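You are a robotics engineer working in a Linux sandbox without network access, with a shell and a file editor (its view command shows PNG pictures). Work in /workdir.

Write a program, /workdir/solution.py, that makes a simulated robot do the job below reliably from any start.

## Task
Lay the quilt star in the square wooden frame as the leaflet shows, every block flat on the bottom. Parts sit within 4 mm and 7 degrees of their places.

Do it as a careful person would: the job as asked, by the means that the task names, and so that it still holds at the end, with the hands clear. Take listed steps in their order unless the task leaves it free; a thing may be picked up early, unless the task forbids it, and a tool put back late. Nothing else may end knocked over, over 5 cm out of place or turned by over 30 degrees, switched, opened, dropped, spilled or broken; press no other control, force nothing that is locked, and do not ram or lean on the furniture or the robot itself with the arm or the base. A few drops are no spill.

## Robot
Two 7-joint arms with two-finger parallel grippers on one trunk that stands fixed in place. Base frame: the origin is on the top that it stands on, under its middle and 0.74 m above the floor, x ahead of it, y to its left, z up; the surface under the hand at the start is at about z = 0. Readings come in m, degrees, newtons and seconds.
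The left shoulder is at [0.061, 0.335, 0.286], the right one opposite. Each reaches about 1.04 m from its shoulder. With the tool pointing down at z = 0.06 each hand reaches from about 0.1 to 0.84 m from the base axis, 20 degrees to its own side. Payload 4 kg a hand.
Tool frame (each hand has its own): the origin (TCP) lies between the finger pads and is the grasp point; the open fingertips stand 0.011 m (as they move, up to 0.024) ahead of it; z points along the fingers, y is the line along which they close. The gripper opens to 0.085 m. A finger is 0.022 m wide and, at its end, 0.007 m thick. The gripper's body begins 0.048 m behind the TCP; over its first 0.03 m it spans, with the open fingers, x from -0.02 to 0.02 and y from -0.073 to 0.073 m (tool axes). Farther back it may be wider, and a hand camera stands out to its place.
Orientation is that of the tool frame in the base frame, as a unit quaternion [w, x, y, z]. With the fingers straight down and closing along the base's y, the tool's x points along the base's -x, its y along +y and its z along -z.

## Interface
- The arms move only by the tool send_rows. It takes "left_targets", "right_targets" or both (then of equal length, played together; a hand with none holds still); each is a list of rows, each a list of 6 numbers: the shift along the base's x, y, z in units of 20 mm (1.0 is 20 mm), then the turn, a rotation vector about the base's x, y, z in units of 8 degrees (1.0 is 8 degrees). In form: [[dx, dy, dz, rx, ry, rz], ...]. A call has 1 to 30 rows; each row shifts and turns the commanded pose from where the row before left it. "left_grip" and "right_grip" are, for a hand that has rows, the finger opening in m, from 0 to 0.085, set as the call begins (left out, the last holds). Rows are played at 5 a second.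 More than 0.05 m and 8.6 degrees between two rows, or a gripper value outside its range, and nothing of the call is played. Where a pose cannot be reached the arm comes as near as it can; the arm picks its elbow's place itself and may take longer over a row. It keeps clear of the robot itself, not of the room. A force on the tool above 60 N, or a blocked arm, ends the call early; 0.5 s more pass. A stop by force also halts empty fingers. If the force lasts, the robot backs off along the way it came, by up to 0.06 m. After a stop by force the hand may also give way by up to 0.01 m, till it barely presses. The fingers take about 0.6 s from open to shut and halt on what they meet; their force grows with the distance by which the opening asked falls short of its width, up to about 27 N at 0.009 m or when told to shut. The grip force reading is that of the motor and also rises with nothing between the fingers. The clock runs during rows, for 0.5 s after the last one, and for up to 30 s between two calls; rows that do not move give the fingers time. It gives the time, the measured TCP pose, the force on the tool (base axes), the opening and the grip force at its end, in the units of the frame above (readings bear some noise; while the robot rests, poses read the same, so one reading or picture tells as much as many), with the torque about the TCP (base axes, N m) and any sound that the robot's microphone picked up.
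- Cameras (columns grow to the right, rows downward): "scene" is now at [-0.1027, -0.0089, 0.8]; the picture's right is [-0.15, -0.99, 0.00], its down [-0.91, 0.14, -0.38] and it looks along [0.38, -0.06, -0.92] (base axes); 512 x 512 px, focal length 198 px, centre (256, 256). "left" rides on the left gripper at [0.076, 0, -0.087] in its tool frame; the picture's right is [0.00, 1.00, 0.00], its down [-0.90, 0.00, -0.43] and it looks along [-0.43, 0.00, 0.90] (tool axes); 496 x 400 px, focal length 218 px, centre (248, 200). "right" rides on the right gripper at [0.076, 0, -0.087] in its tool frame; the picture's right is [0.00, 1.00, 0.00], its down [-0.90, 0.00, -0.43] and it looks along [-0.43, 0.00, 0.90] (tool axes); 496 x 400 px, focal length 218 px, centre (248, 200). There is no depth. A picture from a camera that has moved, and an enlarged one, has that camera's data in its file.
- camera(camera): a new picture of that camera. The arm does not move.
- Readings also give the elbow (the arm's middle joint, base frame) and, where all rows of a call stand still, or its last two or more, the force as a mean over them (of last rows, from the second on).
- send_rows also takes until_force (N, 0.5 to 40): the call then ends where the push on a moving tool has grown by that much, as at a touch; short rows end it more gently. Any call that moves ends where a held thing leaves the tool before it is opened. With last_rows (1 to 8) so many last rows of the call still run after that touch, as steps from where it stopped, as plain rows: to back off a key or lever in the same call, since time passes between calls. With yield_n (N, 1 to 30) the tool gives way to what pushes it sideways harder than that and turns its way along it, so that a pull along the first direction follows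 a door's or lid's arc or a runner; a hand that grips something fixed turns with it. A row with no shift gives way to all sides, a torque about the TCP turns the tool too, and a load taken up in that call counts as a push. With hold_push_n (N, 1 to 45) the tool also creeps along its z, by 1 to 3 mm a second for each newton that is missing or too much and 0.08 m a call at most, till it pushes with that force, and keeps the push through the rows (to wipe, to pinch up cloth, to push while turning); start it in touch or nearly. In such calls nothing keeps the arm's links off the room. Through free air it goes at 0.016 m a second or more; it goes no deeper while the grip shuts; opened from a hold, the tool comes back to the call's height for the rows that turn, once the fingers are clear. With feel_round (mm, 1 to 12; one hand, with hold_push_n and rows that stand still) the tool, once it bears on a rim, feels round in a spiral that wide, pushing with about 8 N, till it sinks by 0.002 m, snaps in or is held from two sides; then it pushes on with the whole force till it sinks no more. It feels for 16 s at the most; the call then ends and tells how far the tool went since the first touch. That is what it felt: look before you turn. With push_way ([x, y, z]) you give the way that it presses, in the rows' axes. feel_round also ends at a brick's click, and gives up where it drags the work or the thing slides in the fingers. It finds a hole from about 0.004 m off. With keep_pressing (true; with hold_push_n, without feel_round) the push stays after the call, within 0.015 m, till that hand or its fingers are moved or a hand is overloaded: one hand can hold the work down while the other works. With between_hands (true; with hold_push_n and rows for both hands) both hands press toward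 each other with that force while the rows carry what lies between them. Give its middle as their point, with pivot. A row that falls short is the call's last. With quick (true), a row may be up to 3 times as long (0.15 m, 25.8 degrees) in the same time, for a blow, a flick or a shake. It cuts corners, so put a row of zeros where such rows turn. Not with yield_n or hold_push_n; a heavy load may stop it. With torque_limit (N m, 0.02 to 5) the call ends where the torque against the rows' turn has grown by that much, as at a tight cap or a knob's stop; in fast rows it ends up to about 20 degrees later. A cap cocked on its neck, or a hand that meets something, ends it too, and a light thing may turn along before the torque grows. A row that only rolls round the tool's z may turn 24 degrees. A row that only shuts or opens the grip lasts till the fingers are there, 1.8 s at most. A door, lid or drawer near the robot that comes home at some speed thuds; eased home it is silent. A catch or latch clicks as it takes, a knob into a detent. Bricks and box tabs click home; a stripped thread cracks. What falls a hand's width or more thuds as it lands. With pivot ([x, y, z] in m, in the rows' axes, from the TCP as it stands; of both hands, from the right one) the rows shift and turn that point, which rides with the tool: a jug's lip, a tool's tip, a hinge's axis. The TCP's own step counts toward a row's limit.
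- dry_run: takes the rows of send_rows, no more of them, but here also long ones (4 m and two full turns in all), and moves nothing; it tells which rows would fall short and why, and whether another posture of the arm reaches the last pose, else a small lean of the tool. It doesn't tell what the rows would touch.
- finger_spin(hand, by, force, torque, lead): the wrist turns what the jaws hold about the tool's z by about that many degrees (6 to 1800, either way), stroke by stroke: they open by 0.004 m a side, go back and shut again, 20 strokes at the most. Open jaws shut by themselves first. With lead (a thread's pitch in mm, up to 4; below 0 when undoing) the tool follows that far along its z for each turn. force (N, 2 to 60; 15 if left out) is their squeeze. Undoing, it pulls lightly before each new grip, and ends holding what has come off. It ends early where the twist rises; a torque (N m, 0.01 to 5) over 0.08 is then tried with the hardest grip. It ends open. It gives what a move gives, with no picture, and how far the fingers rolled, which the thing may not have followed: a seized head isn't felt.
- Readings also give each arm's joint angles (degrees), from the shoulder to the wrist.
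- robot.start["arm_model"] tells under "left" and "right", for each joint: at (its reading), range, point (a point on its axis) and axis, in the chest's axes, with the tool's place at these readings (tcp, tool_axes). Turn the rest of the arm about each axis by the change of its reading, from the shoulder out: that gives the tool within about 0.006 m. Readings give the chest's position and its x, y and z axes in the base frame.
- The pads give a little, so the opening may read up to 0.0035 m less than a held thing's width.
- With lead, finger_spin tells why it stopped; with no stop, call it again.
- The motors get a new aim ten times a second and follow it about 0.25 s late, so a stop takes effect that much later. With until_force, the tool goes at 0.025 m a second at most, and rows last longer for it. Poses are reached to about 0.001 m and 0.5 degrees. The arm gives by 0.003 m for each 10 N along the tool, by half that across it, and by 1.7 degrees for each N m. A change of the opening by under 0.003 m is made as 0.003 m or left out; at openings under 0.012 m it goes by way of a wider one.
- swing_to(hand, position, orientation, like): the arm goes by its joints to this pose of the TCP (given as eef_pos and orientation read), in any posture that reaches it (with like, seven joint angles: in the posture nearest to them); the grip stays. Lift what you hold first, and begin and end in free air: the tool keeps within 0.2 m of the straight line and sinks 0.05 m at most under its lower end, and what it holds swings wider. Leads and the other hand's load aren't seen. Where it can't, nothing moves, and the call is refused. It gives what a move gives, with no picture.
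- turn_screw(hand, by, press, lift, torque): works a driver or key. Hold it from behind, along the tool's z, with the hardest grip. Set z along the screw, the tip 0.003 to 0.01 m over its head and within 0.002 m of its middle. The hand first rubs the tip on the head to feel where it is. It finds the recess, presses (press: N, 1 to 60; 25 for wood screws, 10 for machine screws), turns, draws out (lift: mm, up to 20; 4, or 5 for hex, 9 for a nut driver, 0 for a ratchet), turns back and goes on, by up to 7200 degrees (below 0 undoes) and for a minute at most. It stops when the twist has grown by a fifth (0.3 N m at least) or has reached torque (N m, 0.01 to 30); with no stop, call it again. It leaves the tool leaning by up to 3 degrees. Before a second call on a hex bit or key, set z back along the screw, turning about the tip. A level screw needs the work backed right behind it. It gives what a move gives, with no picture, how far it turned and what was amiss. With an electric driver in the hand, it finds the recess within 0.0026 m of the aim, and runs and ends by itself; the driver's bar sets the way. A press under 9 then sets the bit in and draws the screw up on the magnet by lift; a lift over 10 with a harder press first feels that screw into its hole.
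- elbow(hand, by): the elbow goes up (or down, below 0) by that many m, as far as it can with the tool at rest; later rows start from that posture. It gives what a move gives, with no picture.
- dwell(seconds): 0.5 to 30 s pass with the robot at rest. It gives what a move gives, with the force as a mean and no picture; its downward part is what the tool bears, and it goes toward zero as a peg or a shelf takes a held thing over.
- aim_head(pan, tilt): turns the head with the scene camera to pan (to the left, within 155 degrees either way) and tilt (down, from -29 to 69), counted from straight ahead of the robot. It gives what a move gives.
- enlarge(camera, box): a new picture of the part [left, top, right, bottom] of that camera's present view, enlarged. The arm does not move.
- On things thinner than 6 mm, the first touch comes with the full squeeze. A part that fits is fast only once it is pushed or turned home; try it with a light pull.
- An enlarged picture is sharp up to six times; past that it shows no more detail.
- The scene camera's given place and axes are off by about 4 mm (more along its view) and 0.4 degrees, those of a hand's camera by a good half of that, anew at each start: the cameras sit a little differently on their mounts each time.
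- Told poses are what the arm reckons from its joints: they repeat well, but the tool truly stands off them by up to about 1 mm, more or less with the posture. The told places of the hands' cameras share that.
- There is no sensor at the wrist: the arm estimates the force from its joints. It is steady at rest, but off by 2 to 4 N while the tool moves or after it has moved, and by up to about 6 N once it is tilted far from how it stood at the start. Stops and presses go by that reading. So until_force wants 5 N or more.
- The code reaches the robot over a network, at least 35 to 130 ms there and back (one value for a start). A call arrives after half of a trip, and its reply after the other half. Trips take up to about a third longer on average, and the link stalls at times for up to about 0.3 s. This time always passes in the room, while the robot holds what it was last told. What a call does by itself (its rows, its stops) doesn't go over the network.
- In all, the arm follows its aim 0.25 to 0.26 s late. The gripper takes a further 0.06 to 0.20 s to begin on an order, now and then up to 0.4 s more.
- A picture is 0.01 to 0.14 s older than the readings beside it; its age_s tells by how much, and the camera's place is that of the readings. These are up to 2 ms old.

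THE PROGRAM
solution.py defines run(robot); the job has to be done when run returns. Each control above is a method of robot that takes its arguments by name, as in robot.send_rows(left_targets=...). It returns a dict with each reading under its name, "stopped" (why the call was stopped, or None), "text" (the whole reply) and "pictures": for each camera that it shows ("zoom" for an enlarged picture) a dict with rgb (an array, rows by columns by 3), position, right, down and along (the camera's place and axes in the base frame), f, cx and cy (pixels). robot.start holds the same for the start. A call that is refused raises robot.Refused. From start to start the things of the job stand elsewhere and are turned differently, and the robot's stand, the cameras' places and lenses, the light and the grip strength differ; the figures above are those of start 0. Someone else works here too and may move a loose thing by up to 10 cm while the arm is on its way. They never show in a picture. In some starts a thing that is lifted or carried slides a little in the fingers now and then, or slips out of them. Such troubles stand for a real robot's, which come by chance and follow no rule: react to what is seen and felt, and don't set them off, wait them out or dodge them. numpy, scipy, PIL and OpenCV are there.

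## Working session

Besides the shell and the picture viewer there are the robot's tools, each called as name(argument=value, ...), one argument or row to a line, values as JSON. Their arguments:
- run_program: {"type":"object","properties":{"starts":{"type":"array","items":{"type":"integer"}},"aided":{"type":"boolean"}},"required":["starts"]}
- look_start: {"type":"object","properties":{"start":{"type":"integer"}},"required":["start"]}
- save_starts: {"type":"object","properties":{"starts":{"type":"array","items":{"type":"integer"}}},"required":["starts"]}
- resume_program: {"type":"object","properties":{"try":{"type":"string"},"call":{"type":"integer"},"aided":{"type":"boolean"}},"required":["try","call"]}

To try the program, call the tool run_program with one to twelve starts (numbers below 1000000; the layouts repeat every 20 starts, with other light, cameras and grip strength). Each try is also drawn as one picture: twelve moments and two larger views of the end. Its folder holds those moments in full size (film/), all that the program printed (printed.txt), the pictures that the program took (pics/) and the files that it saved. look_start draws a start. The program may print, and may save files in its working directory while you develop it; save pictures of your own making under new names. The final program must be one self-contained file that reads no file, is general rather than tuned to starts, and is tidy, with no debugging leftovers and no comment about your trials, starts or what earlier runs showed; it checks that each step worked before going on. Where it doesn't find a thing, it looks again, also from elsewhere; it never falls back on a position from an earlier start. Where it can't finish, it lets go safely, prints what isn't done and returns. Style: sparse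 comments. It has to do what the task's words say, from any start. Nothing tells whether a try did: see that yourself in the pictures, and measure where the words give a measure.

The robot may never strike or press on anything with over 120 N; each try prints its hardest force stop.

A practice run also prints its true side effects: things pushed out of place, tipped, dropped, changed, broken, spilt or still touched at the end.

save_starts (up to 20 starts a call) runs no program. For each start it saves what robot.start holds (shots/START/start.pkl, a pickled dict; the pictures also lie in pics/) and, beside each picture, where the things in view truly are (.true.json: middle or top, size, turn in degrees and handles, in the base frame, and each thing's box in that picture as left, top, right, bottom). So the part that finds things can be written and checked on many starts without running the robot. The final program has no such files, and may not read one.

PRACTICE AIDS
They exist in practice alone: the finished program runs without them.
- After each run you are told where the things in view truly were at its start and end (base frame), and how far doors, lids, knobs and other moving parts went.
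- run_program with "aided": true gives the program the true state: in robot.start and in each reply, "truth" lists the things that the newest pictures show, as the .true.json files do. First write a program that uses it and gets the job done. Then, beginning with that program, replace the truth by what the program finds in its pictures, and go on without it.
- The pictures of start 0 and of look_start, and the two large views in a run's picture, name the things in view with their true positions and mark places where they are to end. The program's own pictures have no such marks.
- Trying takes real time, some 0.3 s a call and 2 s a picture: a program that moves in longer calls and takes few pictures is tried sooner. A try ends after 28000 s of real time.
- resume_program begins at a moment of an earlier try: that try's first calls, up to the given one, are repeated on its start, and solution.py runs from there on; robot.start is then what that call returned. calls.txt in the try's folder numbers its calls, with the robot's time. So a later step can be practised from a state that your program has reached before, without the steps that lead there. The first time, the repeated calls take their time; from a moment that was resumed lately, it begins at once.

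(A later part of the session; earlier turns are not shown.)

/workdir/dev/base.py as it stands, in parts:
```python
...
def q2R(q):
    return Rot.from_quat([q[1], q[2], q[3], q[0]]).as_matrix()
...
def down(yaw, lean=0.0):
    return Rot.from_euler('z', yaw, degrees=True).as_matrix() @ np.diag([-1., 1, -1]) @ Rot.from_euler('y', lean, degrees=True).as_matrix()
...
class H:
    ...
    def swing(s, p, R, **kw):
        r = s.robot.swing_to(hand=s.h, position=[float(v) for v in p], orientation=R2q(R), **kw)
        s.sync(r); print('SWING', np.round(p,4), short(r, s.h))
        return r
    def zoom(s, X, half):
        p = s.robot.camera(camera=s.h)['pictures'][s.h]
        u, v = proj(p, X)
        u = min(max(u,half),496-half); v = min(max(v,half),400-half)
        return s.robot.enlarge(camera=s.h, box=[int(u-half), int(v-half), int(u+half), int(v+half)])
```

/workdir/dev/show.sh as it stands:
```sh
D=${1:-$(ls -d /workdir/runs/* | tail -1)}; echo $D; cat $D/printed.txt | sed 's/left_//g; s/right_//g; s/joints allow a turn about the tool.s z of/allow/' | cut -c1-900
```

run_program(
  starts=[1],
)

```text
start 1: the program ran to its end; ended at 95 s after 58 calls; force stops 0; side effects: none; picture: runs/005_start1/film.png
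truly, at the start (base frame, m): square wooden frame middle [0.302, 0.046, 0.011], turned 176.0 degrees; square block middle [0.174, 0.296, 0.009], turned -133.0 degrees; square block middle [0.337, 0.366, 0.015], turned -93.0 degrees; square block middle [0.413, 0.366, 0.015], turned -89.0 degrees; square block middle [0.489, 0.366, 0.015], turned -92.0 degrees; triangle block middle [0.239, -0.303, 0.015], turned 139.0 degrees; triangle block middle [0.331, -0.319, 0.015], turned -40.0 degrees; triangle block middle [0.398, -0.324, 0.015], turned -86.0 degrees; triangle block middle [0.474, -0.32, 0.015], turned -89.0 degrees; yellow diamond block middle [0.172, 0.22, 0.013], turned -165.0 degrees; yellow diamond block middle [0.337, 0.253, 0.019], turned -93.0 degrees; yellow diamond block middle [0.413, 0.253, 0.019], turned -89.0 degrees; yellow diamond block middle [0.499, 0.214, 0.019], turned -56.0 degrees; red diamond block middle [0.24, -0.216, 0.023], turned -85.0 degrees; red diamond block middle [0.316, -0.212, 0.023], turned -90.0 degrees; red diamond block middle [0.405, -0.2, 0.023], turned 80.0 degrees
truly, at the end (base frame, m): square wooden frame middle [0.302, 0.046, 0.011], turned 176.0 degrees; square block middle [0.174, 0.296, 0.009], turned -133.0 degrees; square block middle [0.337, 0.366, 0.015], turned -93.0 degrees; square block middle [0.401, 0.338, 0.015], turned -89.0 degrees; square block middle [0.489, 0.366, 0.015], turned -92.0 degrees; triangle block middle [0.239, -0.303, 0.015], turned 139.0 degrees; triangle block middle [0.331, -0.319, 0.015], turned -40.0 degrees; triangle block middle [0.398, -0.324, 0.015], turned -86.0 degrees; triangle block middle [0.474, -0.32, 0.015], turned -89.0 degrees; yellow diamond block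 middle [0.172, 0.22, 0.013], turned -165.0 degrees; yellow diamond block middle [0.337, 0.253, 0.019], turned -93.0 degrees; yellow diamond block middle [0.413, 0.253, 0.019], turned -89.0 degrees; yellow diamond block middle [0.499, 0.214, 0.019], turned -56.0 degrees; red diamond block middle [0.24, -0.216, 0.023], turned -85.0 degrees; red diamond block middle [0.316, -0.212, 0.023], turned -90.0 degrees; red diamond block middle [0.405, -0.2, 0.023], turned 80.0 degrees
0, -360.0]
GO [0.4   0.253 0.08 ] t: 84.2 | left_eef_pos: [0.4002, 0.2524, 0.0794] | left_orientation: [-0.001, -0.001, 1.0, 0.0] | left_ft_force: [1.8, 1.6, -0.6] | left_moment: [-0.23, 0.45, 0.24] | left_finger_gap: 0.0851 | left_gripper_force: 0.1 | left_joint angles: [-27.0, 42.4, -58.6, 121.3, 51.9, 46.9, 115.4] | left_elbow: [0.3051, 0.4641, 0.6001] | left joints allow a turn about the tool's z of: [80.0, -360.0]
GO [0.4   0.366 0.08 ] t: 86.6 | left_eef_pos: [0.4005, 0.3655, 0.0798] | left_orientation: [-0.001, -0.001, 1.0, 0.0] | left_ft_force: [0.3, -1.4, 0.9] | left_moment: [0.08, 0.08, 0.08] | left_finger_gap: 0.0851 | left_gripper_force: 0.0 | left_joint angles: [-46.9, 42.6, -60.2, 122.5, 53.1, 47.3, 132.5] | left_elbow: [0.2461, 0.541, 0.5989] | left joints allow a turn about the tool's z of: [60.0, -360.0]
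GO [0.413 0.366 0.05 ] t: 88.7 | left_eef_pos: [0.4135, 0.3659, 0.0501] | left_orientation: [-0.001, -0.001, 1.0, 0.0] | left_ft_force: [0.0, -0.7, 0.5] | left_moment: [-0.06, 0.17, 0.24] | left_finger_gap: 0.0851 | left_gripper_force: 0.1 | left_joint angles: [-43.1, 46.4, -55.3, 121.6, 58.0, 44.6, 129.4] | left_elbow: [0.274, 0.5419, 0.5802] | left joints allow a turn about the tool's z of: [60.0, -360.0]
GO [ 0.46  -0.324  0.08 ] t: 91.2 | right_eef_pos: [0.4602, -0.3236, 0.0793] | right_orientation: [-0.001, -0.001, 1.0, 0.001] | right_ft_force: [0.5, 0.3, 0.7] | right_moment: [-0.14, 0.09, 0.08] | right_finger_gap: 0.0851 | right_gripper_force: 0.0 | right_joint angles: [-15.6, 33.8, -23.0, 112.7, 20.7, 37.6, 159.5] | right_elbow: [0.282, -0.3979, 0.6368] | right joints allow a turn about the tool's z of: [360.0, -60.0]
GO [ 0.47 -0.2   0.09] t: 93.1 | right_eef_pos: [0.4707, -0.1992, 0.0902] | right_orientation: [0.0, 0.0, 1.0, -0.001] | right_ft_force: [-0.5, -0.8, -0.9] | right_moment: [0.01, -0.06, 0.0] | right_finger_gap: 0.0851 | right_gripper_force: 0.0 | right_joint angles: [1.5, 35.4, -23.5, 106.3, 20.1, 42.5, 143.8] | right_elbow: [0.3019, -0.329, 0.63] | right joints allow a turn about the tool's z of: [360.0, -70.0]
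GO [ 0.47 -0.2   0.2 ] t: 94.9 | right_eef_pos: [0.47, -0.1997, 0.2001] | right_orientation: [0.0, -0.001, 1.0, 0.0] | right_ft_force: [0.3, -0.3, -0.5] | right_moment: [-0.1, 0.13, 0.04] | right_finger_gap: 0.0851 | right_gripper_force: 0.0 | right_joint angles: [-2.0, 25.5, -27.8, 98.1, 13.4, 59.7, 149.8] | right_elbow: [0.2381, -0.342, 0.667] | right joints allow a turn about the tool's z of: [360.0, -80.0]
```

```bash
cd /workdir; sh dev/show.sh; ls runs/005*/pics
```

```text
/workdir/runs/005_start1
every row is in reach
right hand would fall short: row 12, 13, 14, 15, 16, 17 (row 12: joint 4 at its end (1 is at the shoulder); short by 0.007 m and 0.0 degrees; no clear posture reaches the last pose from here; it does with the tool turned by [0.0, 15.0, 0.0] degrees about the base axes)
left hand would fall short: row 9, 10, 11, 12, 13 (row 9: joint 4, 7 at its end (1 is at the shoulder); short by 0.009 m and 0.0 degrees; no clear posture reaches the last pose from here; it does with the tool turned by [-21.0, 21.0, 0.0] degrees about the base axes)
SWING [ 0.48 -0.3   0.3 ] t: 3.0 | eef_pos: [0.4803, -0.3004, 0.3004] | orientation: [0.0, 0.0, 1.0, 0.001] | ft_force: [0.3, 1.0, -0.3] | moment: [-0.22, 0.02, 0.03] | finger_gap: 0.0851 | gripper_force: 0.1 | joint angles: [-2.6, 16.6, -8.6, 88.3, 2.5, 75.3, 173.7] | elbow: [0.179, -0.341, 0.6889]
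SWING [0.34  0.046 0.15 ] t: 17.1 | eef_pos: [0.3403, 0.0463, 0.1495] | orientation: [0.002, 0.032, 0.999, 0.002] | ft_force: [-0.1, 0.0, -0.6] | moment: [-0.11, 0.24, 0.03] | finger_gap: 0.0851 | gripper_force: 0.1 | joint angles: [5.0, 38.8, -62.2, 107.7, 40.5, 59.1, 99.0] | elbow: [0.319, 0.316, 0.6171]
GO [0.302 0.046 0.07 ] t: 19.0 | eef_pos: [0.3016, 0.0458, 0.0706] | orientation: [0.002, 0.036, 0.999, 0.002] | ft_force: [0.5, 0.0, 0.4] | moment: [-0.05, 0.03, 0.23] | finger_gap: 0.0851 | gripper_force: 0.0 | joint angles: [13.9, 43.1, -53.3, 117.5, 50.3, 45.8, 85.8] | elbow: [0.3371, 0.2701, 0.5959] | left allow: [110.0, -360.0]
GO [0.302 0.046 0.01 ] t: 25.5 | eef_pos: [0.3017, 0.0453, 0.0251] | orientation: [0.001, 0.036, 0.999, 0.001] | ft_force: [0.5, -0.7, 1.7] | moment: [0.03, 0.29, 0.18] | finger_gap: 0.0851 | gripper_force: 0.0 | joint angles: [18.1, 47.5, -46.7, 119.2, 57.6, 39.7, 79.9] | elbow: [0.3538, 0.2419, 0.5741] | left allow: [110.0, -360.0] | stopped in row 20 (left hand): the force on the tool changed by as much as was asked; the commanded pose now lies on the row's line, as far along as the tool got
   dwell t: 26.7 | eef_pos: [0.3017, 0.0452, 0.0251] | orientation: [0.001, 0.037, 0.999, 0.001] | ft_force: [0.3, -0.8, 1.6] | mean force: [0.29, -0.73, 1.65] | moment: [0.04, 0.29, 0.17] | finger_gap: 0.0851 | gripper_force: 0.0 | joint angles: [18.1, 47.5, -46.7, 119.2, 57.6, 39.7, 79.9] | elbow: [0.3538, 0.2419, 0.5741]
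GO [0.302 0.046 0.01 ] t: 32.1 | eef_pos: [0.3021, 0.0463, 0.0303] | orientation: [0.001, 0.036, 0.999, 0.001] | ft_force: [0.7, 0.3, 1.8] | moment: [-0.32, 0.16, 0.08] | finger_gap: 0.0704 | gripper_force: 0.3 | joint angles: [17.4, 46.9, -47.4, 119.2, 56.7, 40.2, 80.8] | elbow: [0.3521, 0.2459, 0.577] | left allow: [110.0, -360.0] | stopped in row 15 (left hand): the force on the tool changed by as much as was asked; the commanded pose now lies on the row's line, as far along as the tool got
   dwell t: 33.3 | eef_pos: [0.302, 0.0463, 0.0303] | orientation: [0.001, 0.036, 0.999, 0.001] | ft_force: [0.7, 0.3, 1.6] | mean force: [0.69, 0.3, 1.54] | moment: [-0.3, 0.15, 0.07] | finger_gap: 0.0704 | gripper_force: 0.4 | joint angles: [17.5, 46.9, -47.4, 119.2, 56.7, 40.2, 80.8] | elbow: [0.3521, 0.2459, 0.577]
GO [0.302 0.046 0.01 ] t: 38.1 | eef_pos: [0.3018, 0.0456, 0.033] | orientation: [0.001, 0.036, 0.999, 0.001] | ft_force: [-0.3, -0.7, 4.2] | moment: [-0.21, 0.11, 0.25] | finger_gap: 0.0605 | gripper_force: 0.1 | joint angles: [17.3, 46.6, -47.7, 119.1, 56.2, 40.5, 81.2] | elbow: [0.351, 0.247, 0.578] | left allow: [110.0, -360.0] | stopped in row 12 (left hand): the force on the tool changed by as much as was asked; the commanded pose now lies on the row's line, as far along as the tool got
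   dwell t: 39.4 | eef_pos: [0.3019, 0.0456, 0.033] | orientation: [0.001, 0.037, 0.999, 0.001] | ft_force: [0.0, -0.9, 3.3] | mean force: [-0.19, -0.71, 3.43] | moment: [-0.18, 0.11, 0.24] | finger_gap: 0.0605 | gripper_force: 0.0 | joint angles: [17.3, 46.6, -47.7, 119.1, 56.2, 40.5, 81.2] | elbow: [0.351, 0.247, 0.578]
GO [0.302 0.046 0.01 ] t: 43.6 | eef_pos: [0.3017, 0.0461, 0.0358] | orientation: [0.001, 0.037, 0.999, 0.001] | ft_force: [3.0, -1.1, 2.5] | moment: [0.22, 0.6, 0.24] | finger_gap: 0.0454 | gripper_force: 0.2 | joint angles: [17.0, 46.3, -48.1, 119.1, 55.7, 40.8, 81.6] | elbow: [0.3501, 0.2489, 0.58] | left allow: [110.0, -360.0] | stopped in row 9 (left hand): the force on the tool changed by as much as was asked; the commanded pose now lies on the row's line, as far along as the tool got
   dwell t: 44.9 | eef_pos: [0.3018, 0.046, 0.0358] | orientation: [0.001, 0.036, 0.999, 0.001] | ft_force: [3.2, -1.0, 2.7] | mean force: [3.02, -0.94, 2.75] | moment: [0.21, 0.64, 0.24] | finger_gap: 0.0454 | gripper_force: 0.7 | joint angles: [17.0, 46.3, -48.1, 119.0, 55.7, 40.8, 81.6] | elbow: [0.3501, 0.2489, 0.58]
GO [0.302 0.046 0.01 ] t: 49.1 | eef_pos: [0.3017, 0.0455, 0.0376] | orientation: [0.001, 0.037, 0.999, 0.0] | ft_force: [0.8, -0.2, 1.3] | moment: [-0.04, 0.14, 0.22] | finger_gap: 0.0323 | gripper_force: 0.1 | joint angles: [16.9, 46.1, -48.3, 119.0, 55.3, 41.0, 81.9] | elbow: [0.349, 0.2499, 0.581] | left allow: [110.0, -360.0] | stopped in row 9 (left hand): the force on the tool changed by as much as was asked; the commanded pose now lies on the row's line, as far along as the tool got
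   dwell t: 50.3 | eef_pos: [0.3018, 0.0455, 0.0376] | orientation: [0.001, 0.036, 0.999, 0.0] | ft_force: [0.5, -0.3, 1.4] | mean force: [0.58, -0.21, 1.7] | moment: [-0.02, 0.11, 0.21] | finger_gap: 0.0323 | gripper_force: 0.2 | joint angles: [16.9, 46.1, -48.3, 119.0, 55.4, 41.0, 81.9] | elbow: [0.349, 0.2499, 0.581]
GO [0.302 0.046 0.01 ] t: 54.5 | eef_pos: [0.3015, 0.0466, 0.0383] | orientation: [0.001, 0.036, 0.999, 0.0] | ft_force: [1.2, -0.3, 2.0] | moment: [0.03, 0.27, 0.1] | finger_gap: 0.0205 | gripper_force: 0.0 | joint angles: [16.7, 46.0, -48.4, 119.1, 55.2, 41.0, 82.0] | elbow: [0.349, 0.2512, 0.5821] | left allow: [110.0, -360.0] | stopped in row 8 (left hand): the force on the tool changed by as much as was asked; the commanded pose now lies on the row's line, as far along as the tool got
   dwell t: 55.7 | eef_pos: [0.3016, 0.0466, 0.0383] | orientation: [0.001, 0.036, 0.999, 0.0] | ft_force: [1.2, -0.2, 2.0] | mean force: [1.16, -0.19, 2.37] | moment: [0.02, 0.26, 0.09] | finger_gap: 0.0205 | gripper_force: 0.1 | joint angles: [16.8, 45.9, -48.4, 119.1, 55.2, 41.0, 82.0] | elbow: [0.349, 0.2512, 0.5821]
GO [0.302 0.046 0.01 ] t: 59.9 | eef_pos: [0.3024, 0.0462, 0.038] | orientation: [0.001, 0.036, 0.999, 0.0] | ft_force: [0.5, 1.1, 1.1] | moment: [-0.23, 0.15, 0.22] | finger_gap: 0.0 | gripper_force: 23.4 | joint angles: [16.7, 46.0, -48.4, 118.9, 55.2, 41.1, 82.2] | elbow: [0.3491, 0.2509, 0.5809] | left allow: [110.0, -360.0] | stopped in row 8 (left hand): the force on the tool changed by as much as was asked; the commanded pose now lies on the row's line, as far along as the tool got
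   dwell t: 61.1 | eef_pos: [0.3025, 0.0461, 0.038] | orientation: [0.001, 0.036, 0.999, 0.0] | ft_force: [0.5, 1.1, 0.9] | mean force: [0.52, 1.09, 1.06] | moment: [-0.24, 0.13, 0.22] | finger_gap: 0.0 | gripper_force: 19.8 | joint angles: [16.8, 46.0, -48.3, 118.9, 55.2, 41.1, 82.1] | elbow: [0.3491, 0.2509, 0.5809]
GO [0.302 0.046 0.06 ] t: 62.5 | eef_pos: [0.3016, 0.0463, 0.0605] | orientation: [0.002, 0.036, 0.999, 0.0] | ft_force: [1.0, -0.2, -0.2] | moment: [-0.02, 0.06, -0.09] | finger_gap: 0.0 | gripper_force: 22.9 | joint angles: [14.8, 43.7, -51.5, 118.2, 51.6, 43.9, 85.0] | elbow: [0.3401, 0.264, 0.5929] | left allow: [110.0, -360.0]
GO [0.212 0.052 0.06 ] t: 64.3 | eef_pos: [0.2123, 0.0522, 0.0599] | orientation: [0.003, 0.037, 0.999, 0.001] | ft_force: [0.4, 0.5, 1.0] | moment: [-0.25, 0.07, 0.2] | finger_gap: 0.0 | gripper_force: 23.4 | joint angles: [25.7, 38.6, -50.0, 128.5, 53.2, 37.0, 68.7] | elbow: [0.2958, 0.2248, 0.618] | left allow: [130.0, -360.0]
GO [0.212 0.052 0.03 ] t: 68.2 | eef_pos: [0.2117, 0.0522, 0.0461] | orientation: [0.001, 0.037, 0.999, 0.001] | ft_force: [0.6, -0.7, 1.5] | moment: [-0.11, -0.04, 0.21] | finger_gap: 0.0 | gripper_force: 21.2 | joint angles: [27.6, 40.1, -47.3, 129.1, 56.2, 34.9, 66.1] | elbow: [0.3009, 0.2131, 0.6111] | left allow: [130.0, -360.0] | stopped in row 16 (left hand): the force on the tool changed by as much as was asked; the commanded pose now lies on the row's line, as far along as the tool got
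   dwell t: 69.4 | eef_pos: [0.2118, 0.052, 0.0461] | orientation: [0.001, 0.036, 0.999, 0.0] | ft_force: [0.7, -0.8, 2.2] | mean force: [0.68, -0.61, 2.0] | moment: [-0.08, -0.03, 0.19] | finger_gap: 0.0 | gripper_force: 21.2 | joint angles: [27.6, 40.1, -47.3, 129.0, 56.3, 34.9, 66.1] | elbow: [0.3009, 0.2131, 0.6111]
GO [0.212 0.052 0.07 ] t: 70.8 | eef_pos: [0.2118, 0.052, 0.0703] | orientation: [0.002, 0.037, 0.999, 0.0] | ft_force: [0.6, 0.7, 0.6] | moment: [-0.2, 0.07, 0.2] | finger_gap: 0.0 | gripper_force: 23.6 | joint angles: [24.2, 37.6, -52.1, 127.8, 50.8, 38.7, 70.8] | elbow: [0.2942, 0.2341, 0.622] | left allow: [130.0, -360.0]
GO [0.16  0.046 0.07 ] t: 72.2 | eef_pos: [0.1596, 0.0462, 0.0701] | orientation: [0.003, 0.036, 0.999, 0.001] | ft_force: [2.1, -1.1, -1.1] | moment: [0.01, 0.38, 0.17] | finger_gap: 0.0 | gripper_force: 23.6 | joint angles: [33.6, 35.8, -51.3, 130.6, 50.7, 36.5, 60.7] | elbow: [0.2661, 0.2031, 0.6298] | left allow: [140.0, -350.0]
GO [0.16  0.046 0.035] t: 73.8 | eef_pos: [0.1593, 0.0467, 0.0346] | orientation: [0.001, 0.037, 0.999, 0.001] | ft_force: [0.5, 1.0, 0.3] | moment: [-0.04, 0.2, 0.15] | finger_gap: 0.0 | gripper_force: 23.7 | joint angles: [39.5, 39.6, -43.2, 132.4, 59.8, 30.5, 52.9] | elbow: [0.2689, 0.167, 0.613] | left allow: [140.0, -350.0]
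GO [0.16  0.046 0.01 ] t: 77.5 | eef_pos: [0.1595, 0.0459, 0.024] | orientation: [0.001, 0.036, 0.999, 0.0] | ft_force: [-0.6, -0.1, 1.7] | moment: [0.0, -0.04, 0.19] | finger_gap: 0.0 | gripper_force: 22.9 | joint angles: [41.3, 40.9, -40.6, 132.6, 62.8, 28.8, 50.2] | elbow: [0.2691, 0.156, 0.6071] | left allow: [140.0, -360.0] | stopped in row 15 (left hand): the force on the tool changed by as much as was asked; the commanded pose now lies on the row's line, as far along as the tool got
   dwell t: 78.7 | eef_pos: [0.1597, 0.0458, 0.024] | orientation: [0.002, 0.036, 0.999, 0.0] | ft_force: [-0.5, -0.1, 1.4] | mean force: [-0.62, -0.03, 1.49] | moment: [0.01, -0.02, 0.19] | finger_gap: 0.0 | gripper_force: 23.0 | joint angles: [41.3, 40.9, -40.6, 132.6, 62.9, 28.8, 50.2] | elbow: [0.2691, 0.156, 0.6071]
GO [0.16  0.046 0.12 ] t: 80.2 | eef_pos: [0.1609, 0.046, 0.1206] | orientation: [0.002, 0.033, 0.999, -0.003] | ft_force: [1.3, -1.0, 0.1] | moment: [0.07, 0.27, -0.1] | finger_gap: 0.0851 | gripper_force: 0.0 | joint angles: [24.9, 30.3, -61.4, 127.3, 39.7, 44.1, 70.5] | elbow: [0.2521, 0.2499, 0.652] | left allow: [150.0, -350.0]
GO [0.4   0.253 0.12 ] t: 83.1 | eef_pos: [0.4005, 0.253, 0.1203] | orientation: [0.0, -0.002, 1.0, -0.001] | ft_force: [1.0, -0.6, -0.4] | moment: [-0.04, 0.12, 0.1] | finger_gap: 0.0851 | gripper_force: 0.0 | joint angles: [-31.4, 38.7, -64.8, 118.9, 45.5, 52.3, 120.5] | elbow: [0.2762, 0.4719, 0.6179] | left allow: [80.0, -360.0]
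GO [0.4   0.253 0.08 ] t: 84.2 | eef_pos: [0.4002, 0.2524, 0.0794] | orientation: [-0.001, -0.001, 1.0, 0.0] | ft_force: [1.8, 1.6, -0.6] | moment: [-0.23, 0.45, 0.24] | finger_gap: 0.0851 | gripper_force: 0.1 | joint angles: [-27.0, 42.4, -58.6, 121.3, 51.9, 46.9, 115.4] | elbow: [0.3051, 0.4641, 0.6001] | left allow: [80.0, -360.0]
GO [0.4   0.366 0.08 ] t: 86.6 | eef_pos: [0.4005, 0.3655, 0.0798] | orientation: [-0.001, -0.001, 1.0, 0.0] | ft_force: [0.3, -1.4, 0.9] | moment: [0.08, 0.08, 0.08] | finger_gap: 0.0851 | gripper_force: 0.0 | joint angles: [-46.9, 42.6, -60.2, 122.5, 53.1, 47.3, 132.5] | elbow: [0.2461, 0.541, 0.5989] | left allow: [60.0, -360.0]
GO [0.413 0.366 0.05 ] t: 88.7 | eef_pos: [0.4135, 0.3659, 0.0501] | orientation: [-0.001, -0.001, 1.0, 0.0] | ft_force: [0.0, -0.7, 0.5] | moment: [-0.06, 0.17, 0.24] | finger_gap: 0.0851 | gripper_force: 0.1 | joint angles: [-43.1, 46.4, -55.3, 121.6, 58.0, 44.6, 129.4] | elbow: [0.274, 0.5419, 0.5802] | left allow: [60.0, -360.0]
GO [ 0.46  -0.324  0.08 ] t: 91.2 | eef_pos: [0.4602, -0.3236, 0.0793] | orientation: [-0.001, -0.001, 1.0, 0.001] | ft_force: [0.5, 0.3, 0.7] | moment: [-0.14, 0.09, 0.08] | finger_gap: 0.0851 | gripper_force: 0.0 | joint angles: [-15.6, 33.8, -23.0, 112.7, 20.7, 37.6, 159.5] | elbow: [0.282, -0.3979, 0.6368] | right allow: [360.0, -60.0]
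GO [ 0.47 -0.2   0.09] t: 93.1 | eef_pos: [0.4707, -0.1992, 0.0902] | orientation: [0.0, 0.0, 1.0, -0.001] | ft_force: [-0.5, -0.8, -0.9] | moment: [0.01, -0.06, 0.0] | finger_gap: 0.0851 | gripper_force: 0.0 | joint angles: [1.5, 35.4, -23.5, 106.3, 20.1, 42.5, 143.8] | elbow: [0.3019, -0.329, 0.63] | right allow: [360.0, -70.0]
GO [ 0.47 -0.2   0.2 ] t: 94.9 | eef_pos: [0.47, -0.1997, 0.2001] | orientation: [0.0, -0.001, 1.0, 0.0] | ft_force: [0.3, -0.3, -0.5] | moment: [-0.1, 0.13, 0.04] | finger_gap: 0.0851 | gripper_force: 0.0 | joint angles: [-2.0, 25.5, -27.8, 98.1, 13.4, 59.7, 149.8] | elbow: [0.2381, -0.342, 0.667] | right allow: [360.0, -80.0]
000_left.json
000_left.png
000_right.json
000_right.png
000_scene.json
000_scene.png
007_left.json
007_left.png
008_zoom.json
008_zoom.png
009_left.json
009_left.png
010_zoom.json
010_zoom.png
055_left.json
055_left.png
056_zoom.json
056_zoom.png
059_left.json
059_left.png
060_zoom.json
060_zoom.png
062_left.json
062_left.png
063_zoom.json
063_zoom.png
065_right.json
065_right.png
066_zoom.json
066_zoom.png
069_right.json
069_right.png
070_zoom.json
070_zoom.png
```

```bash
cd /workdir; cat > dev/mont.py <<'EOF'
import sys
from PIL import Image
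out=sys.argv[1]; cols=int(sys.argv[2]); fs=sys.argv[3:]
ims=[Image.open(f).convert('RGB') for f in fs]
w=max(i.width for i in ims); h=max(i.height for i in ims)
W=Image.new('RGB',(w*cols,h*((len(ims)+cols-1)//cols)))
for j,im in enumerate(ims): W.paste(im,((j%cols)*w,(j//cols)*h))
W.save(out)
EOF
P=runs/005_start1/pics; python3 dev/mont.py dev/a.png 3 $P/007_left.png $P/008_zoom.png $P/010_zoom.png $P/056_zoom.png $P/060_zoom.png $P/062_left.png $P/063_zoom.png $P/066_zoom.png $P/070_zoom.png; cat $P/008_zoom.json $P/007_left.json
```

```text
{"position": [0.2645, 0.0505, 0.2362], "right": [0.0636, 0.9979, 0.003], "down": [0.8997, -0.0586, 0.4326], "along": [0.4318, -0.0248, -0.9016], "f": 364.1, "cx": 253.0, "cy": 303.3, "age_s": 0.041}{"position": [0.2645, 0.0505, 0.2362], "right": [0.0636, 0.9979, 0.003], "down": [0.8996, -0.0587, 0.4326], "along": [0.4319, -0.0248, -0.9016], "f": 218.4, "cx": 248.0, "cy": 200.0, "age_s": 0.022}
```

View /workdir/dev/a.png

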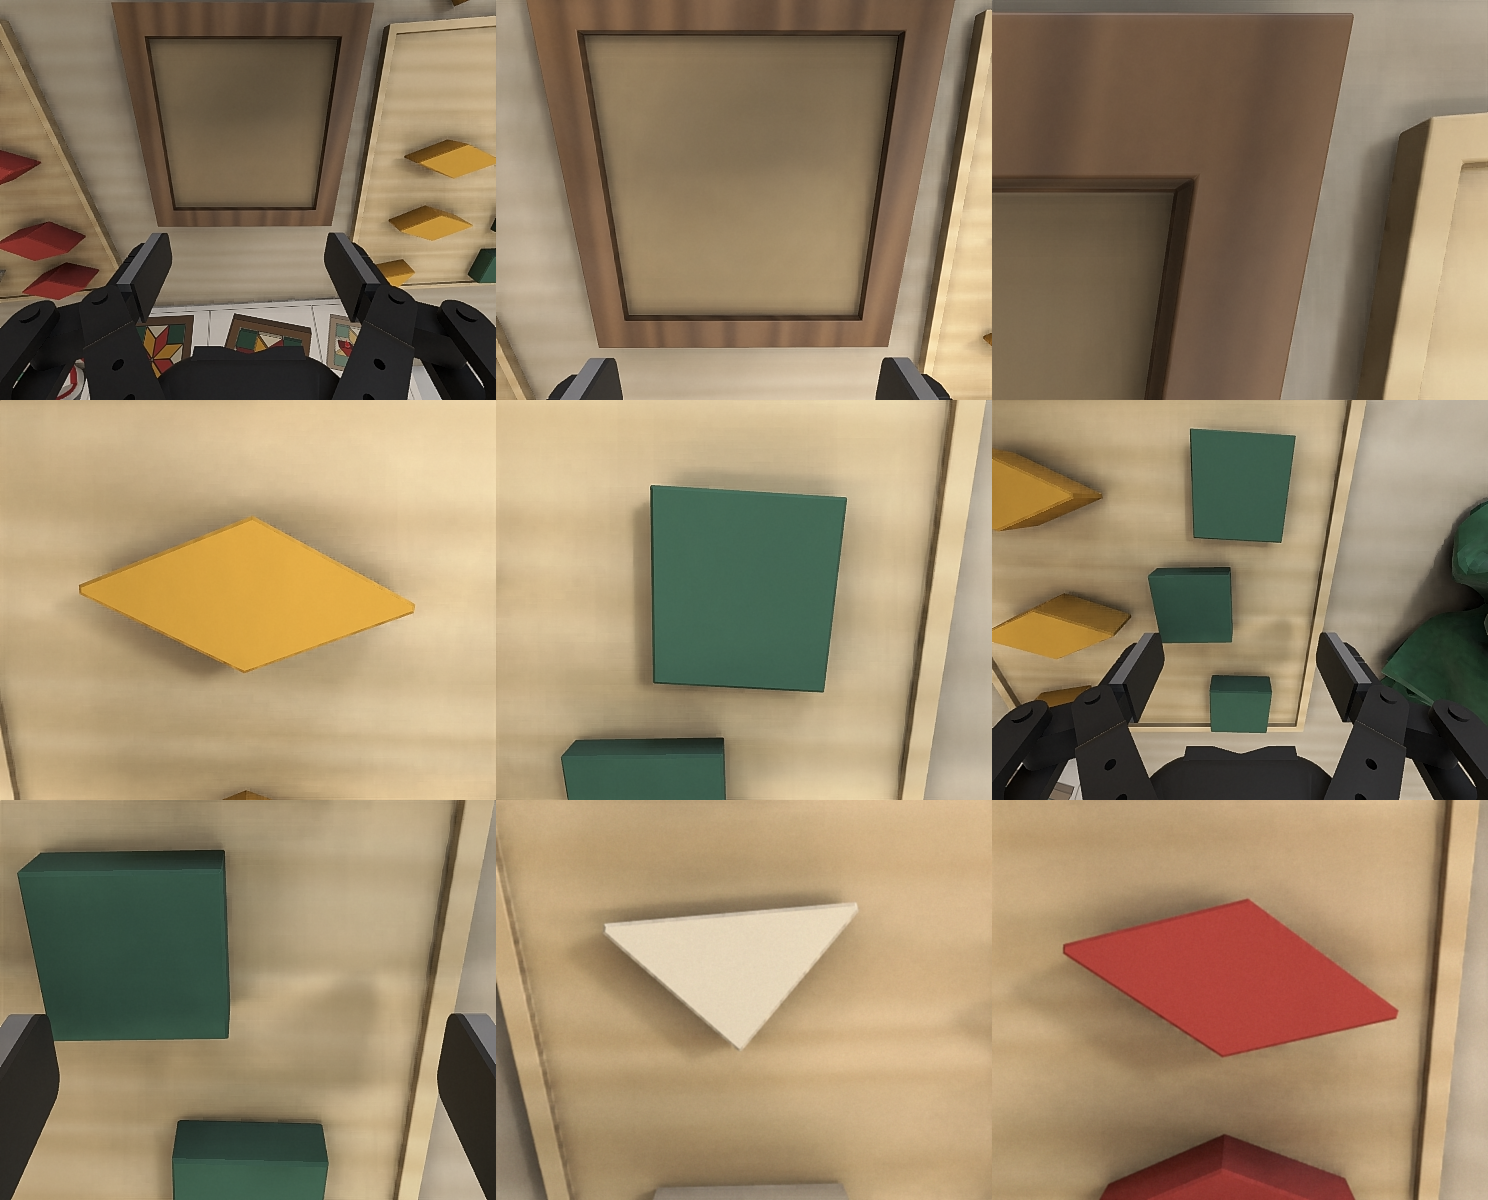

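```bash
cd /workdir; cat > dev/vis.py <<'EOF'
import json, numpy as np, cv2
from PIL import Image
def load(path):
    p=json.load(open(path.replace('.png','.json')))
    p={k:(np.array(v) if isinstance(v,list) else v) for k,v in p.items()}
    p['rgb']=np.array(Image.open(path).convert('RGB'))
    return p
def proj(p,X):
    d=np.asarray(X,float)-p['position']; z=d@p['along']
    return np.stack([p['cx']+p['f']*(d@p['right'])/z, p['cy']+p['f']*(d@p['down'])/z],-1)
def rect(p,c,z,half,res,yaw=0,grid=0.005):
    n=int(2*half/res); a=(np.arange(n)+.5)*res-half
    U,V=np.meshgrid(a,-a); cs,sn=np.cos(np.radians(yaw)),np.sin(np.radians(yaw))
    X=np.stack([c[0]+cs*U-sn*V,c[1]+sn*U+cs*V,np.full_like(U,z)],-1)
    uv=(proj(p,X)-.5).astype(np.float32)
    im=cv2.remap(p['rgb'],uv[...,0],uv[...,1],cv2.INTER_CUBIC)
    if grid:
        for g in np.arange(-40,41)*grid:
            for h in np.arange(-40,41)*grid:
                i=int((g+half)/res); j=int((h+half)/res)
                if 0<=i<n and 0<=j<n: im[j:j+2,i:i+2]=(0,0,255)
    return im
EOF
python3 - <<'EOF'
import sys; sys.path.insert(0,'dev')
from vis import *
P='runs/005_start1/pics/'
a=rect(load(P+'056_zoom.png'),[0.337,0.253],0.031,0.045,0.0001,-93)
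b=rect(load(P+'060_zoom.png'),[0.337,0.366],0.023,0.045,0.0001,-93)
c=rect(load(P+'066_zoom.png'),[0.398,-0.324],0.023,0.045,0.0001,-86)
d=rect(load(P+'008_zoom.png'),[0.302,0.046],0.022,0.1125,0.00025,-4,0.01)
Image.fromarray(np.vstack([np.hstack([a,b]),np.hstack([c,d])])).save('dev/a.png')
EOF
```

```text
Traceback (most recent call last):
  File "<stdin>", line 8, in <module>
ValueError: all the input array dimensions except for the concatenation axis must match exactly, but along dimension 0, the array at index 0 has size 899 and the array at index 1 has size 900
```

View /workdir/dev/a.png

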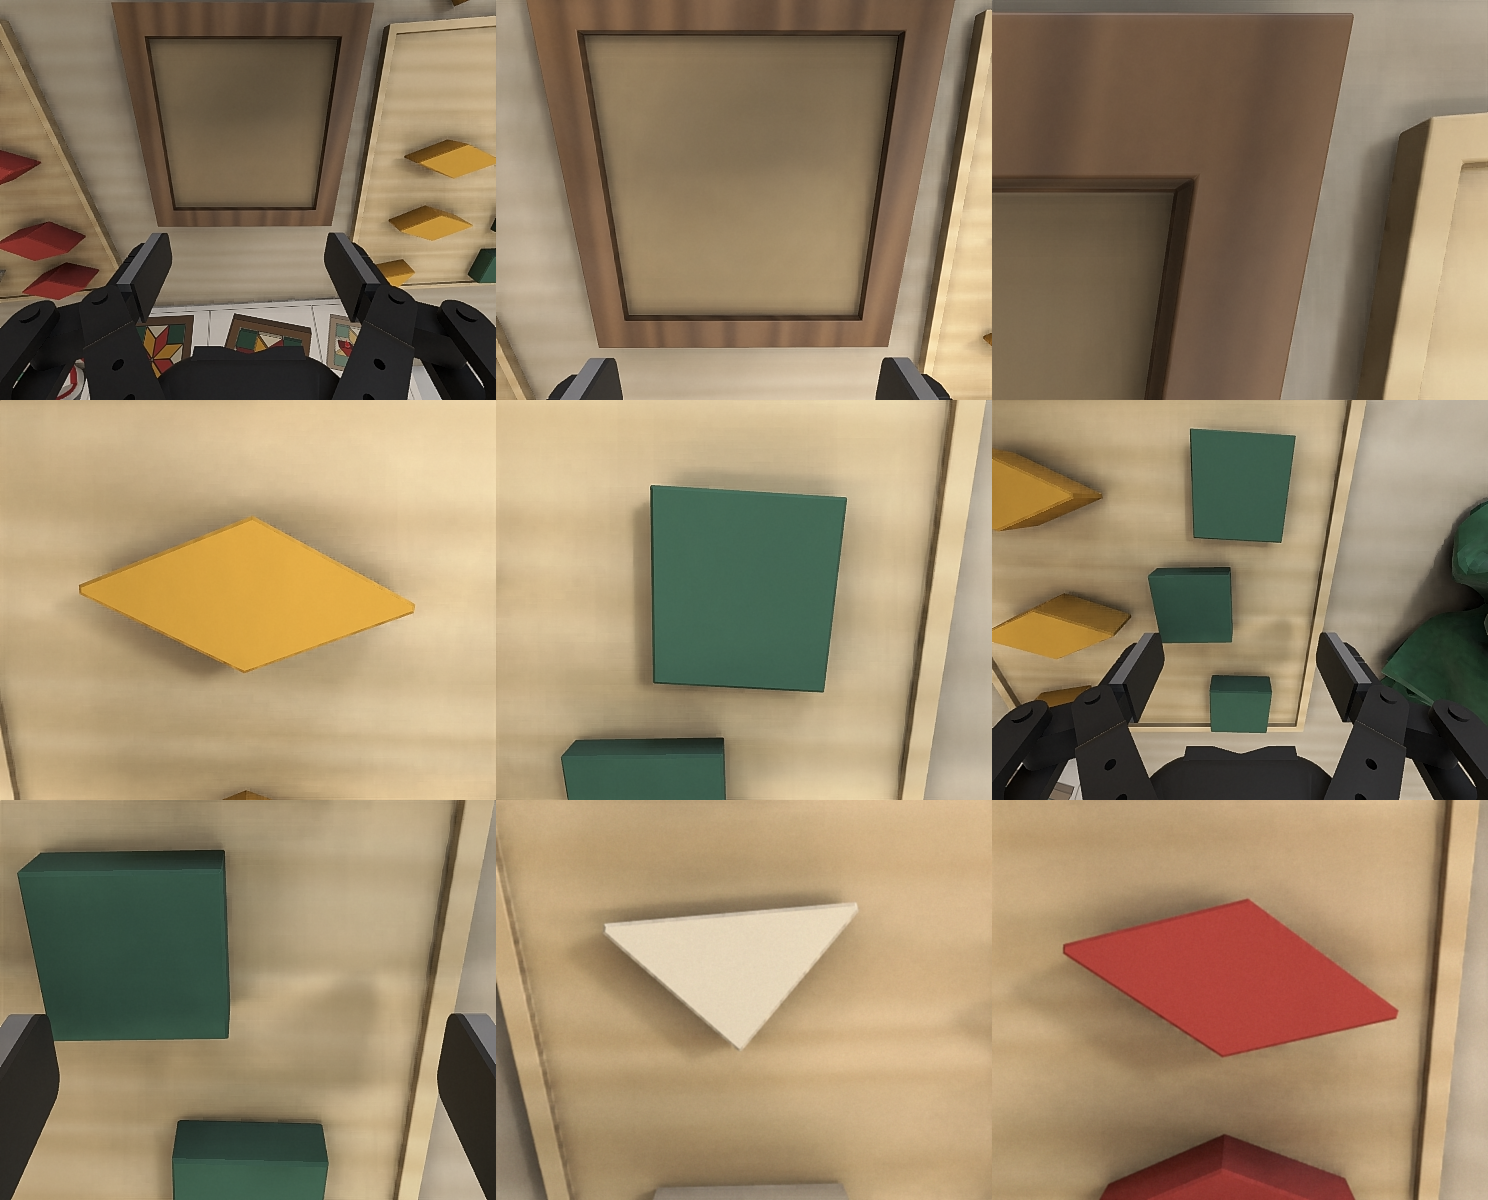

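```bash
cd /workdir; sed -i 's/n=int(2\*half\/res)/n=int(round(2*half\/res))/' dev/vis.py
python3 - <<'EOF'
import sys; sys.path.insert(0,'dev')
from vis import *
P='runs/005_start1/pics/'
a=rect(load(P+'056_zoom.png'),[0.337,0.253],0.031,0.045,0.0001,-93)
b=rect(load(P+'060_zoom.png'),[0.337,0.366],0.023,0.045,0.0001,-93)
c=rect(load(P+'066_zoom.png'),[0.398,-0.324],0.023,0.045,0.0001,-86)
d=rect(load(P+'008_zoom.png'),[0.302,0.046],0.022,0.1125,0.00025,-4,0.01)
Image.fromarray(np.vstack([np.hstack([a,b]),np.hstack([c,d])])).save('dev/a.png')
EOF
```

```text
(no output)
```

View /workdir/dev/a.png

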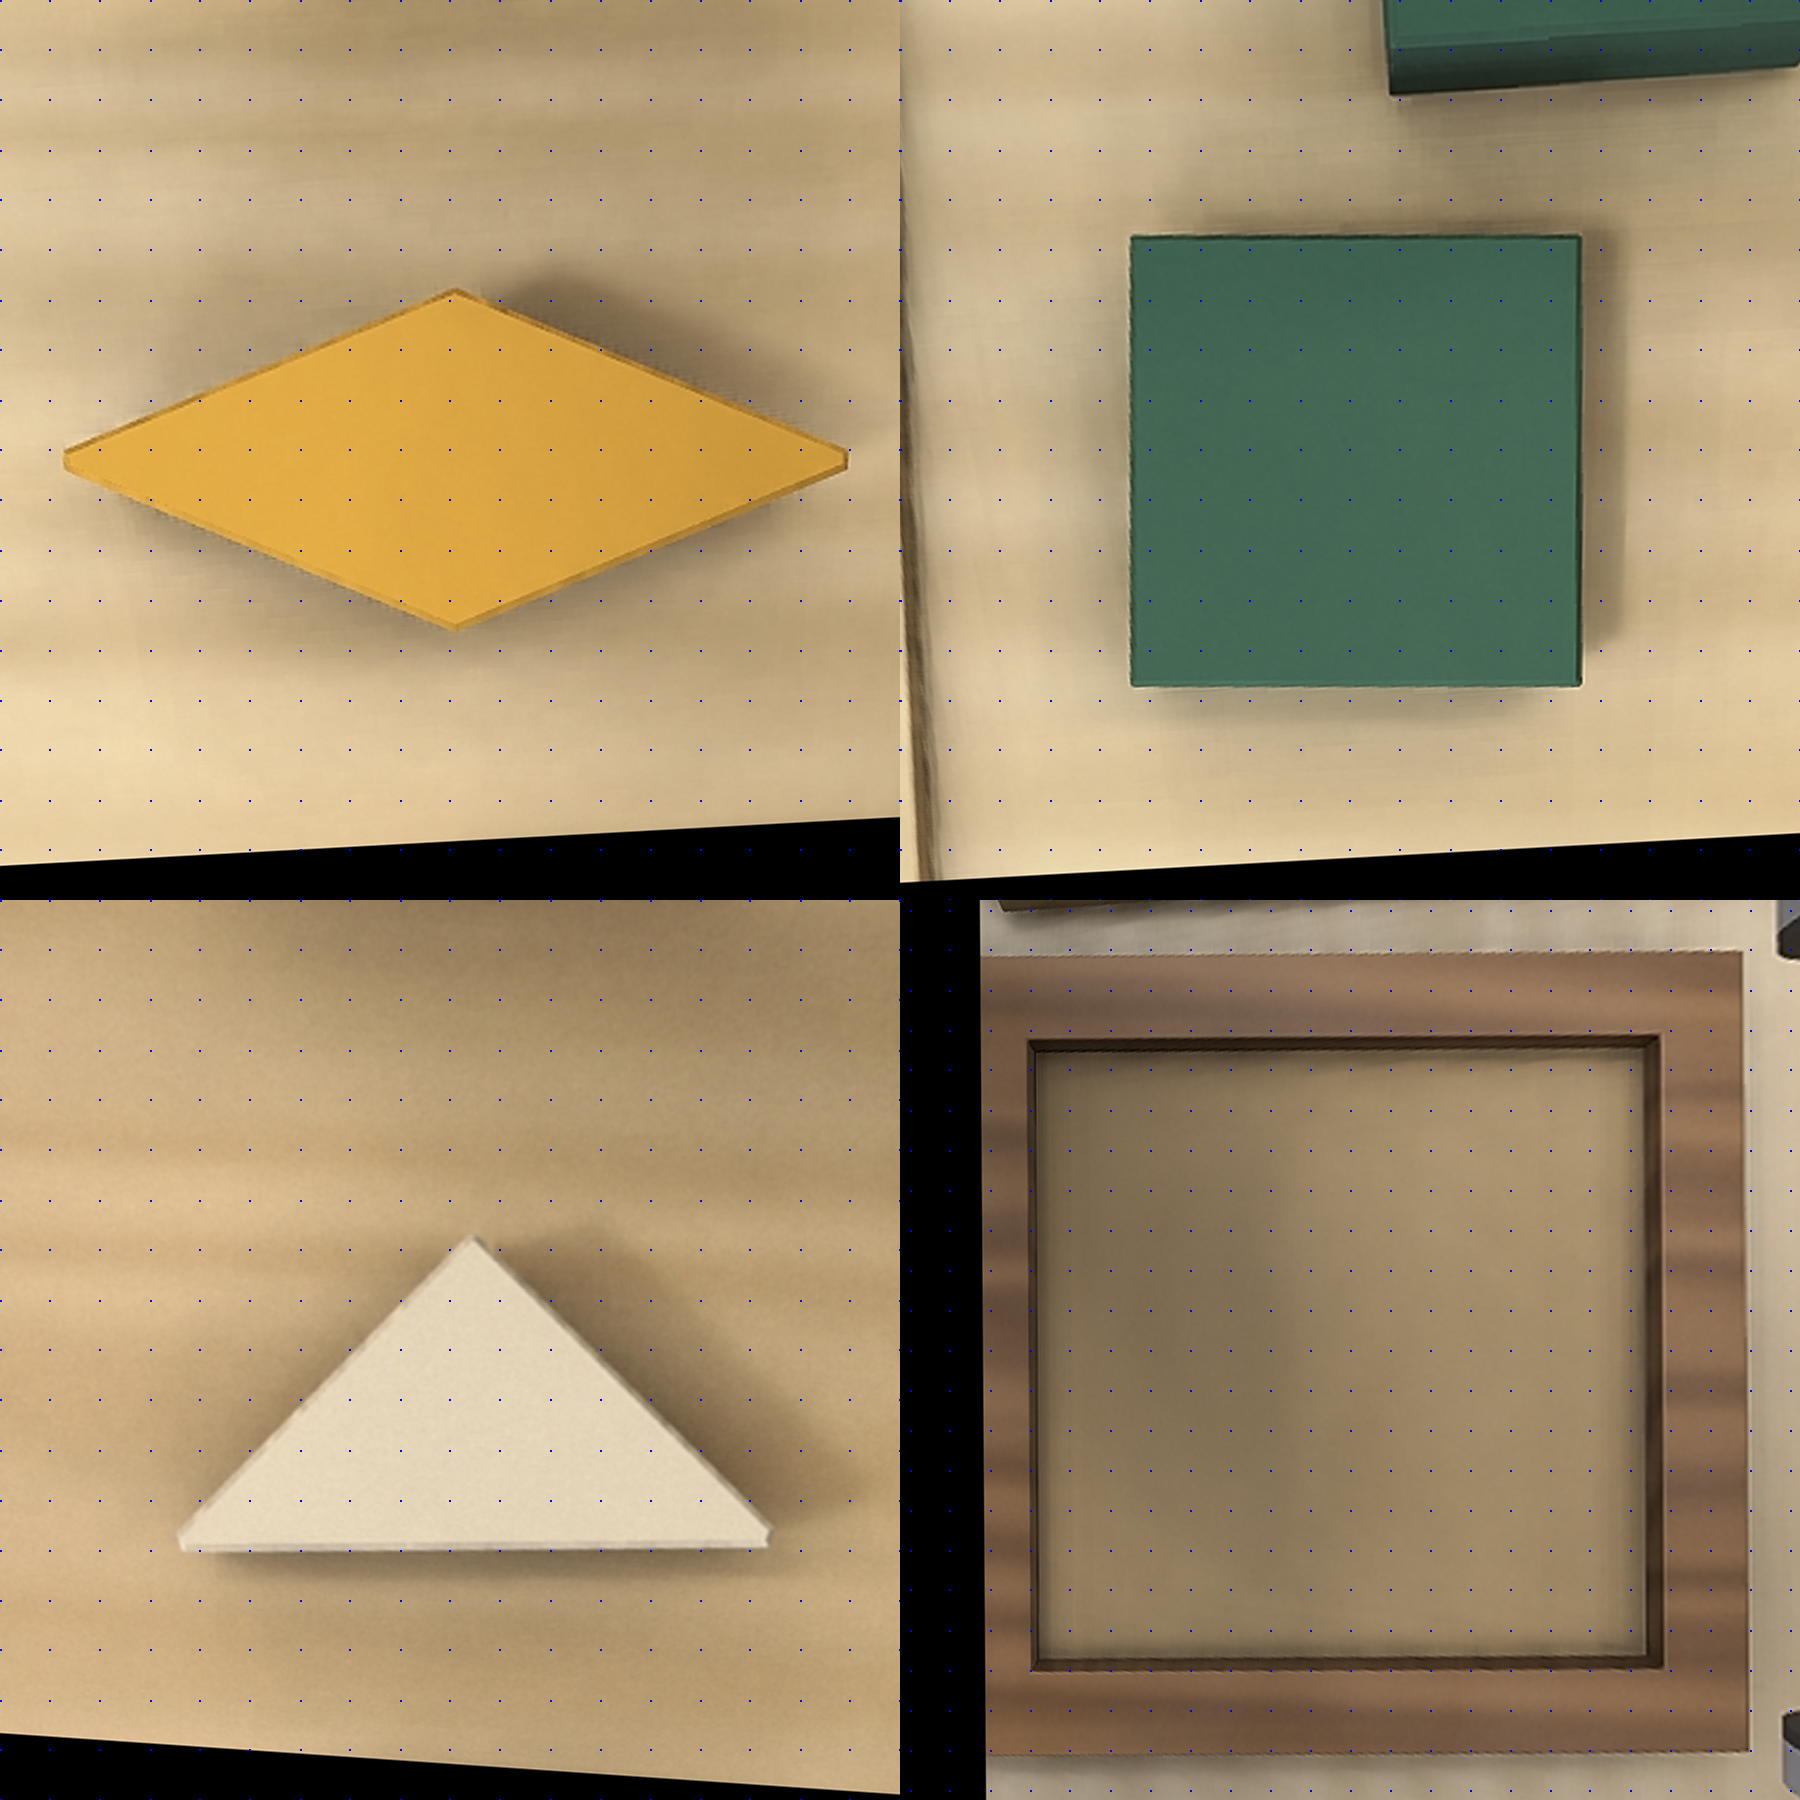

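```bash
cd /workdir; cat dev/base.py > solution.py; cat >> solution.py <<'EOF'
def brief(tag, r, h, A):
    p=np.array(r[h+'_eef_pos']); R=q2R(r[h+'_orientation'])
    print(tag, 't',r['t'],'err', np.round((p-A.p)*1000,1), np.round(Rot.from_matrix(R@A.R.T).as_rotvec(degrees=True),2), 'J', r[h+'_joint angles'], 'E', r[h+'_elbow'], 'F', r[h+'_ft_force'], 'gap', r[h+'_finger_gap'], r[h+'_gripper_force'], r['stopped'])
TIP=lambda g: np.interp(g,[0,0.0205,0.0323,0.0454,0.0605,0.0704,0.085],[0.024,0.0243,0.0236,0.0218,0.019,0.0163,0.0111])
def run(robot):
    L = H(robot,'left'); R = H(robot,'right')
    pan = robot.start['head pan, tilt'][0]
    def go(A,tag,*a,**k):
        r=A.go(*a,say=False,**k); brief(tag,r,A.h,A); return r
    if pan == -8.8:
        R.swing([0.42,-0.3,0.25],down(90),like=[0,25,0,85,0,70,90])
        L.swing([0.42,0.3,0.25],down(-90),like=[0,25,0,85,0,70,90])
        go(L,'low',[0.38,0.2,0.12])
        for y in (-135,-180,135,90,135,180,-135,-90):
            go(L,f'yaw{y}',L.p,down(y))
        for k in range(2):
            go(L,'frame',[0.33,-0.05,0.12],down(150))
            go(L,'tray',[0.38,0.3,0.12],down(-100))
        r=robot.elbow(hand='left',by=0.2); brief('elbow',r,'left',L)
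        go(L,'frame',[0.33,-0.05,0.10],down(150))
        for k in range(5): go(L,'zero',L.p,n=1)
        for k in range(6): go(L,'tiny x',L.p+[0.0003,0,0],n=1)
        for k in range(6): go(L,'tiny y',L.p+[0,0.0003,0],n=1)
        for k in range(6): go(L,'2mm z',L.p+[0,0,-0.002],n=1)
        for k in range(6): go(L,'tiny yaw',L.p,down(150+0.2*(k+1)),n=1)
        for k in range(6): go(L,'20mm z',L.p+[0,0,0.02*(-1)**k],n=4)
        for k in range(6): go(L,'20mm z slow',L.p+[0,0,0.02*(-1)**k],n=12)
    else:
        R.swing([0.42,-0.3,0.25],down(90),like=[0,25,0,85,0,70,90])
        L.swing([0.42,0.3,0.25],down(-90),like=[0,25,0,85,0,70,90])
        def test(A,c,top,yaw,w,depth):
            go(A,'over',[c[0],c[1],0.12],down(yaw),grip=w+0.012)
            r=A.zoom([c[0],c[1],top],60)
            T=min(r['truth'],key=lambda t:np.hypot(t['centre'][0]-c[0],t['centre'][1]-c[1])); print(T)
            if np.hypot(T['centre'][0]-c[0],T['centre'][1]-c[1])>0.01: return
            z=top-depth+TIP(w)
            go(A,'down',[c[0],c[1],z+0.02])
            go(A,'down',[c[0],c[1],z],n=4)
            go(A,'grip',A.p,n=1,grip=0.0)
            A.zoom([c[0],c[1],top-0.008],80)
            go(A,'up',A.p+[0,0,0.05],n=4)
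            A.zoom([c[0],c[1],top+0.042],80)
            A.zoom([c[0]-0.02*np.cos(np.radians(yaw)),c[1]-0.02*np.sin(np.radians(yaw)),top+0.042],40)
            go(A,'put',A.p-[0,0,0.04],n=4)
            go(A,'put',A.p-[0,0,0.015],n=10,until_force=5)
            go(A,'open',A.p,n=1,grip=w+0.008)
            go(A,'up',[c[0],c[1],0.12])
        test(L,[0.337,0.366],0.023,-93,0.045,0.007)
        test(L,[0.337,0.253],0.031,-93-22.5,0.0318,0.006)
        test(R,[0.398,-0.324],0.023,94,0.0318,0.007)
        test(R,[0.405,-0.2],0.039,80+22.5,0.0318,0.006)
        robot.camera(camera='scene')
EOF
```

```text
(no output)
```

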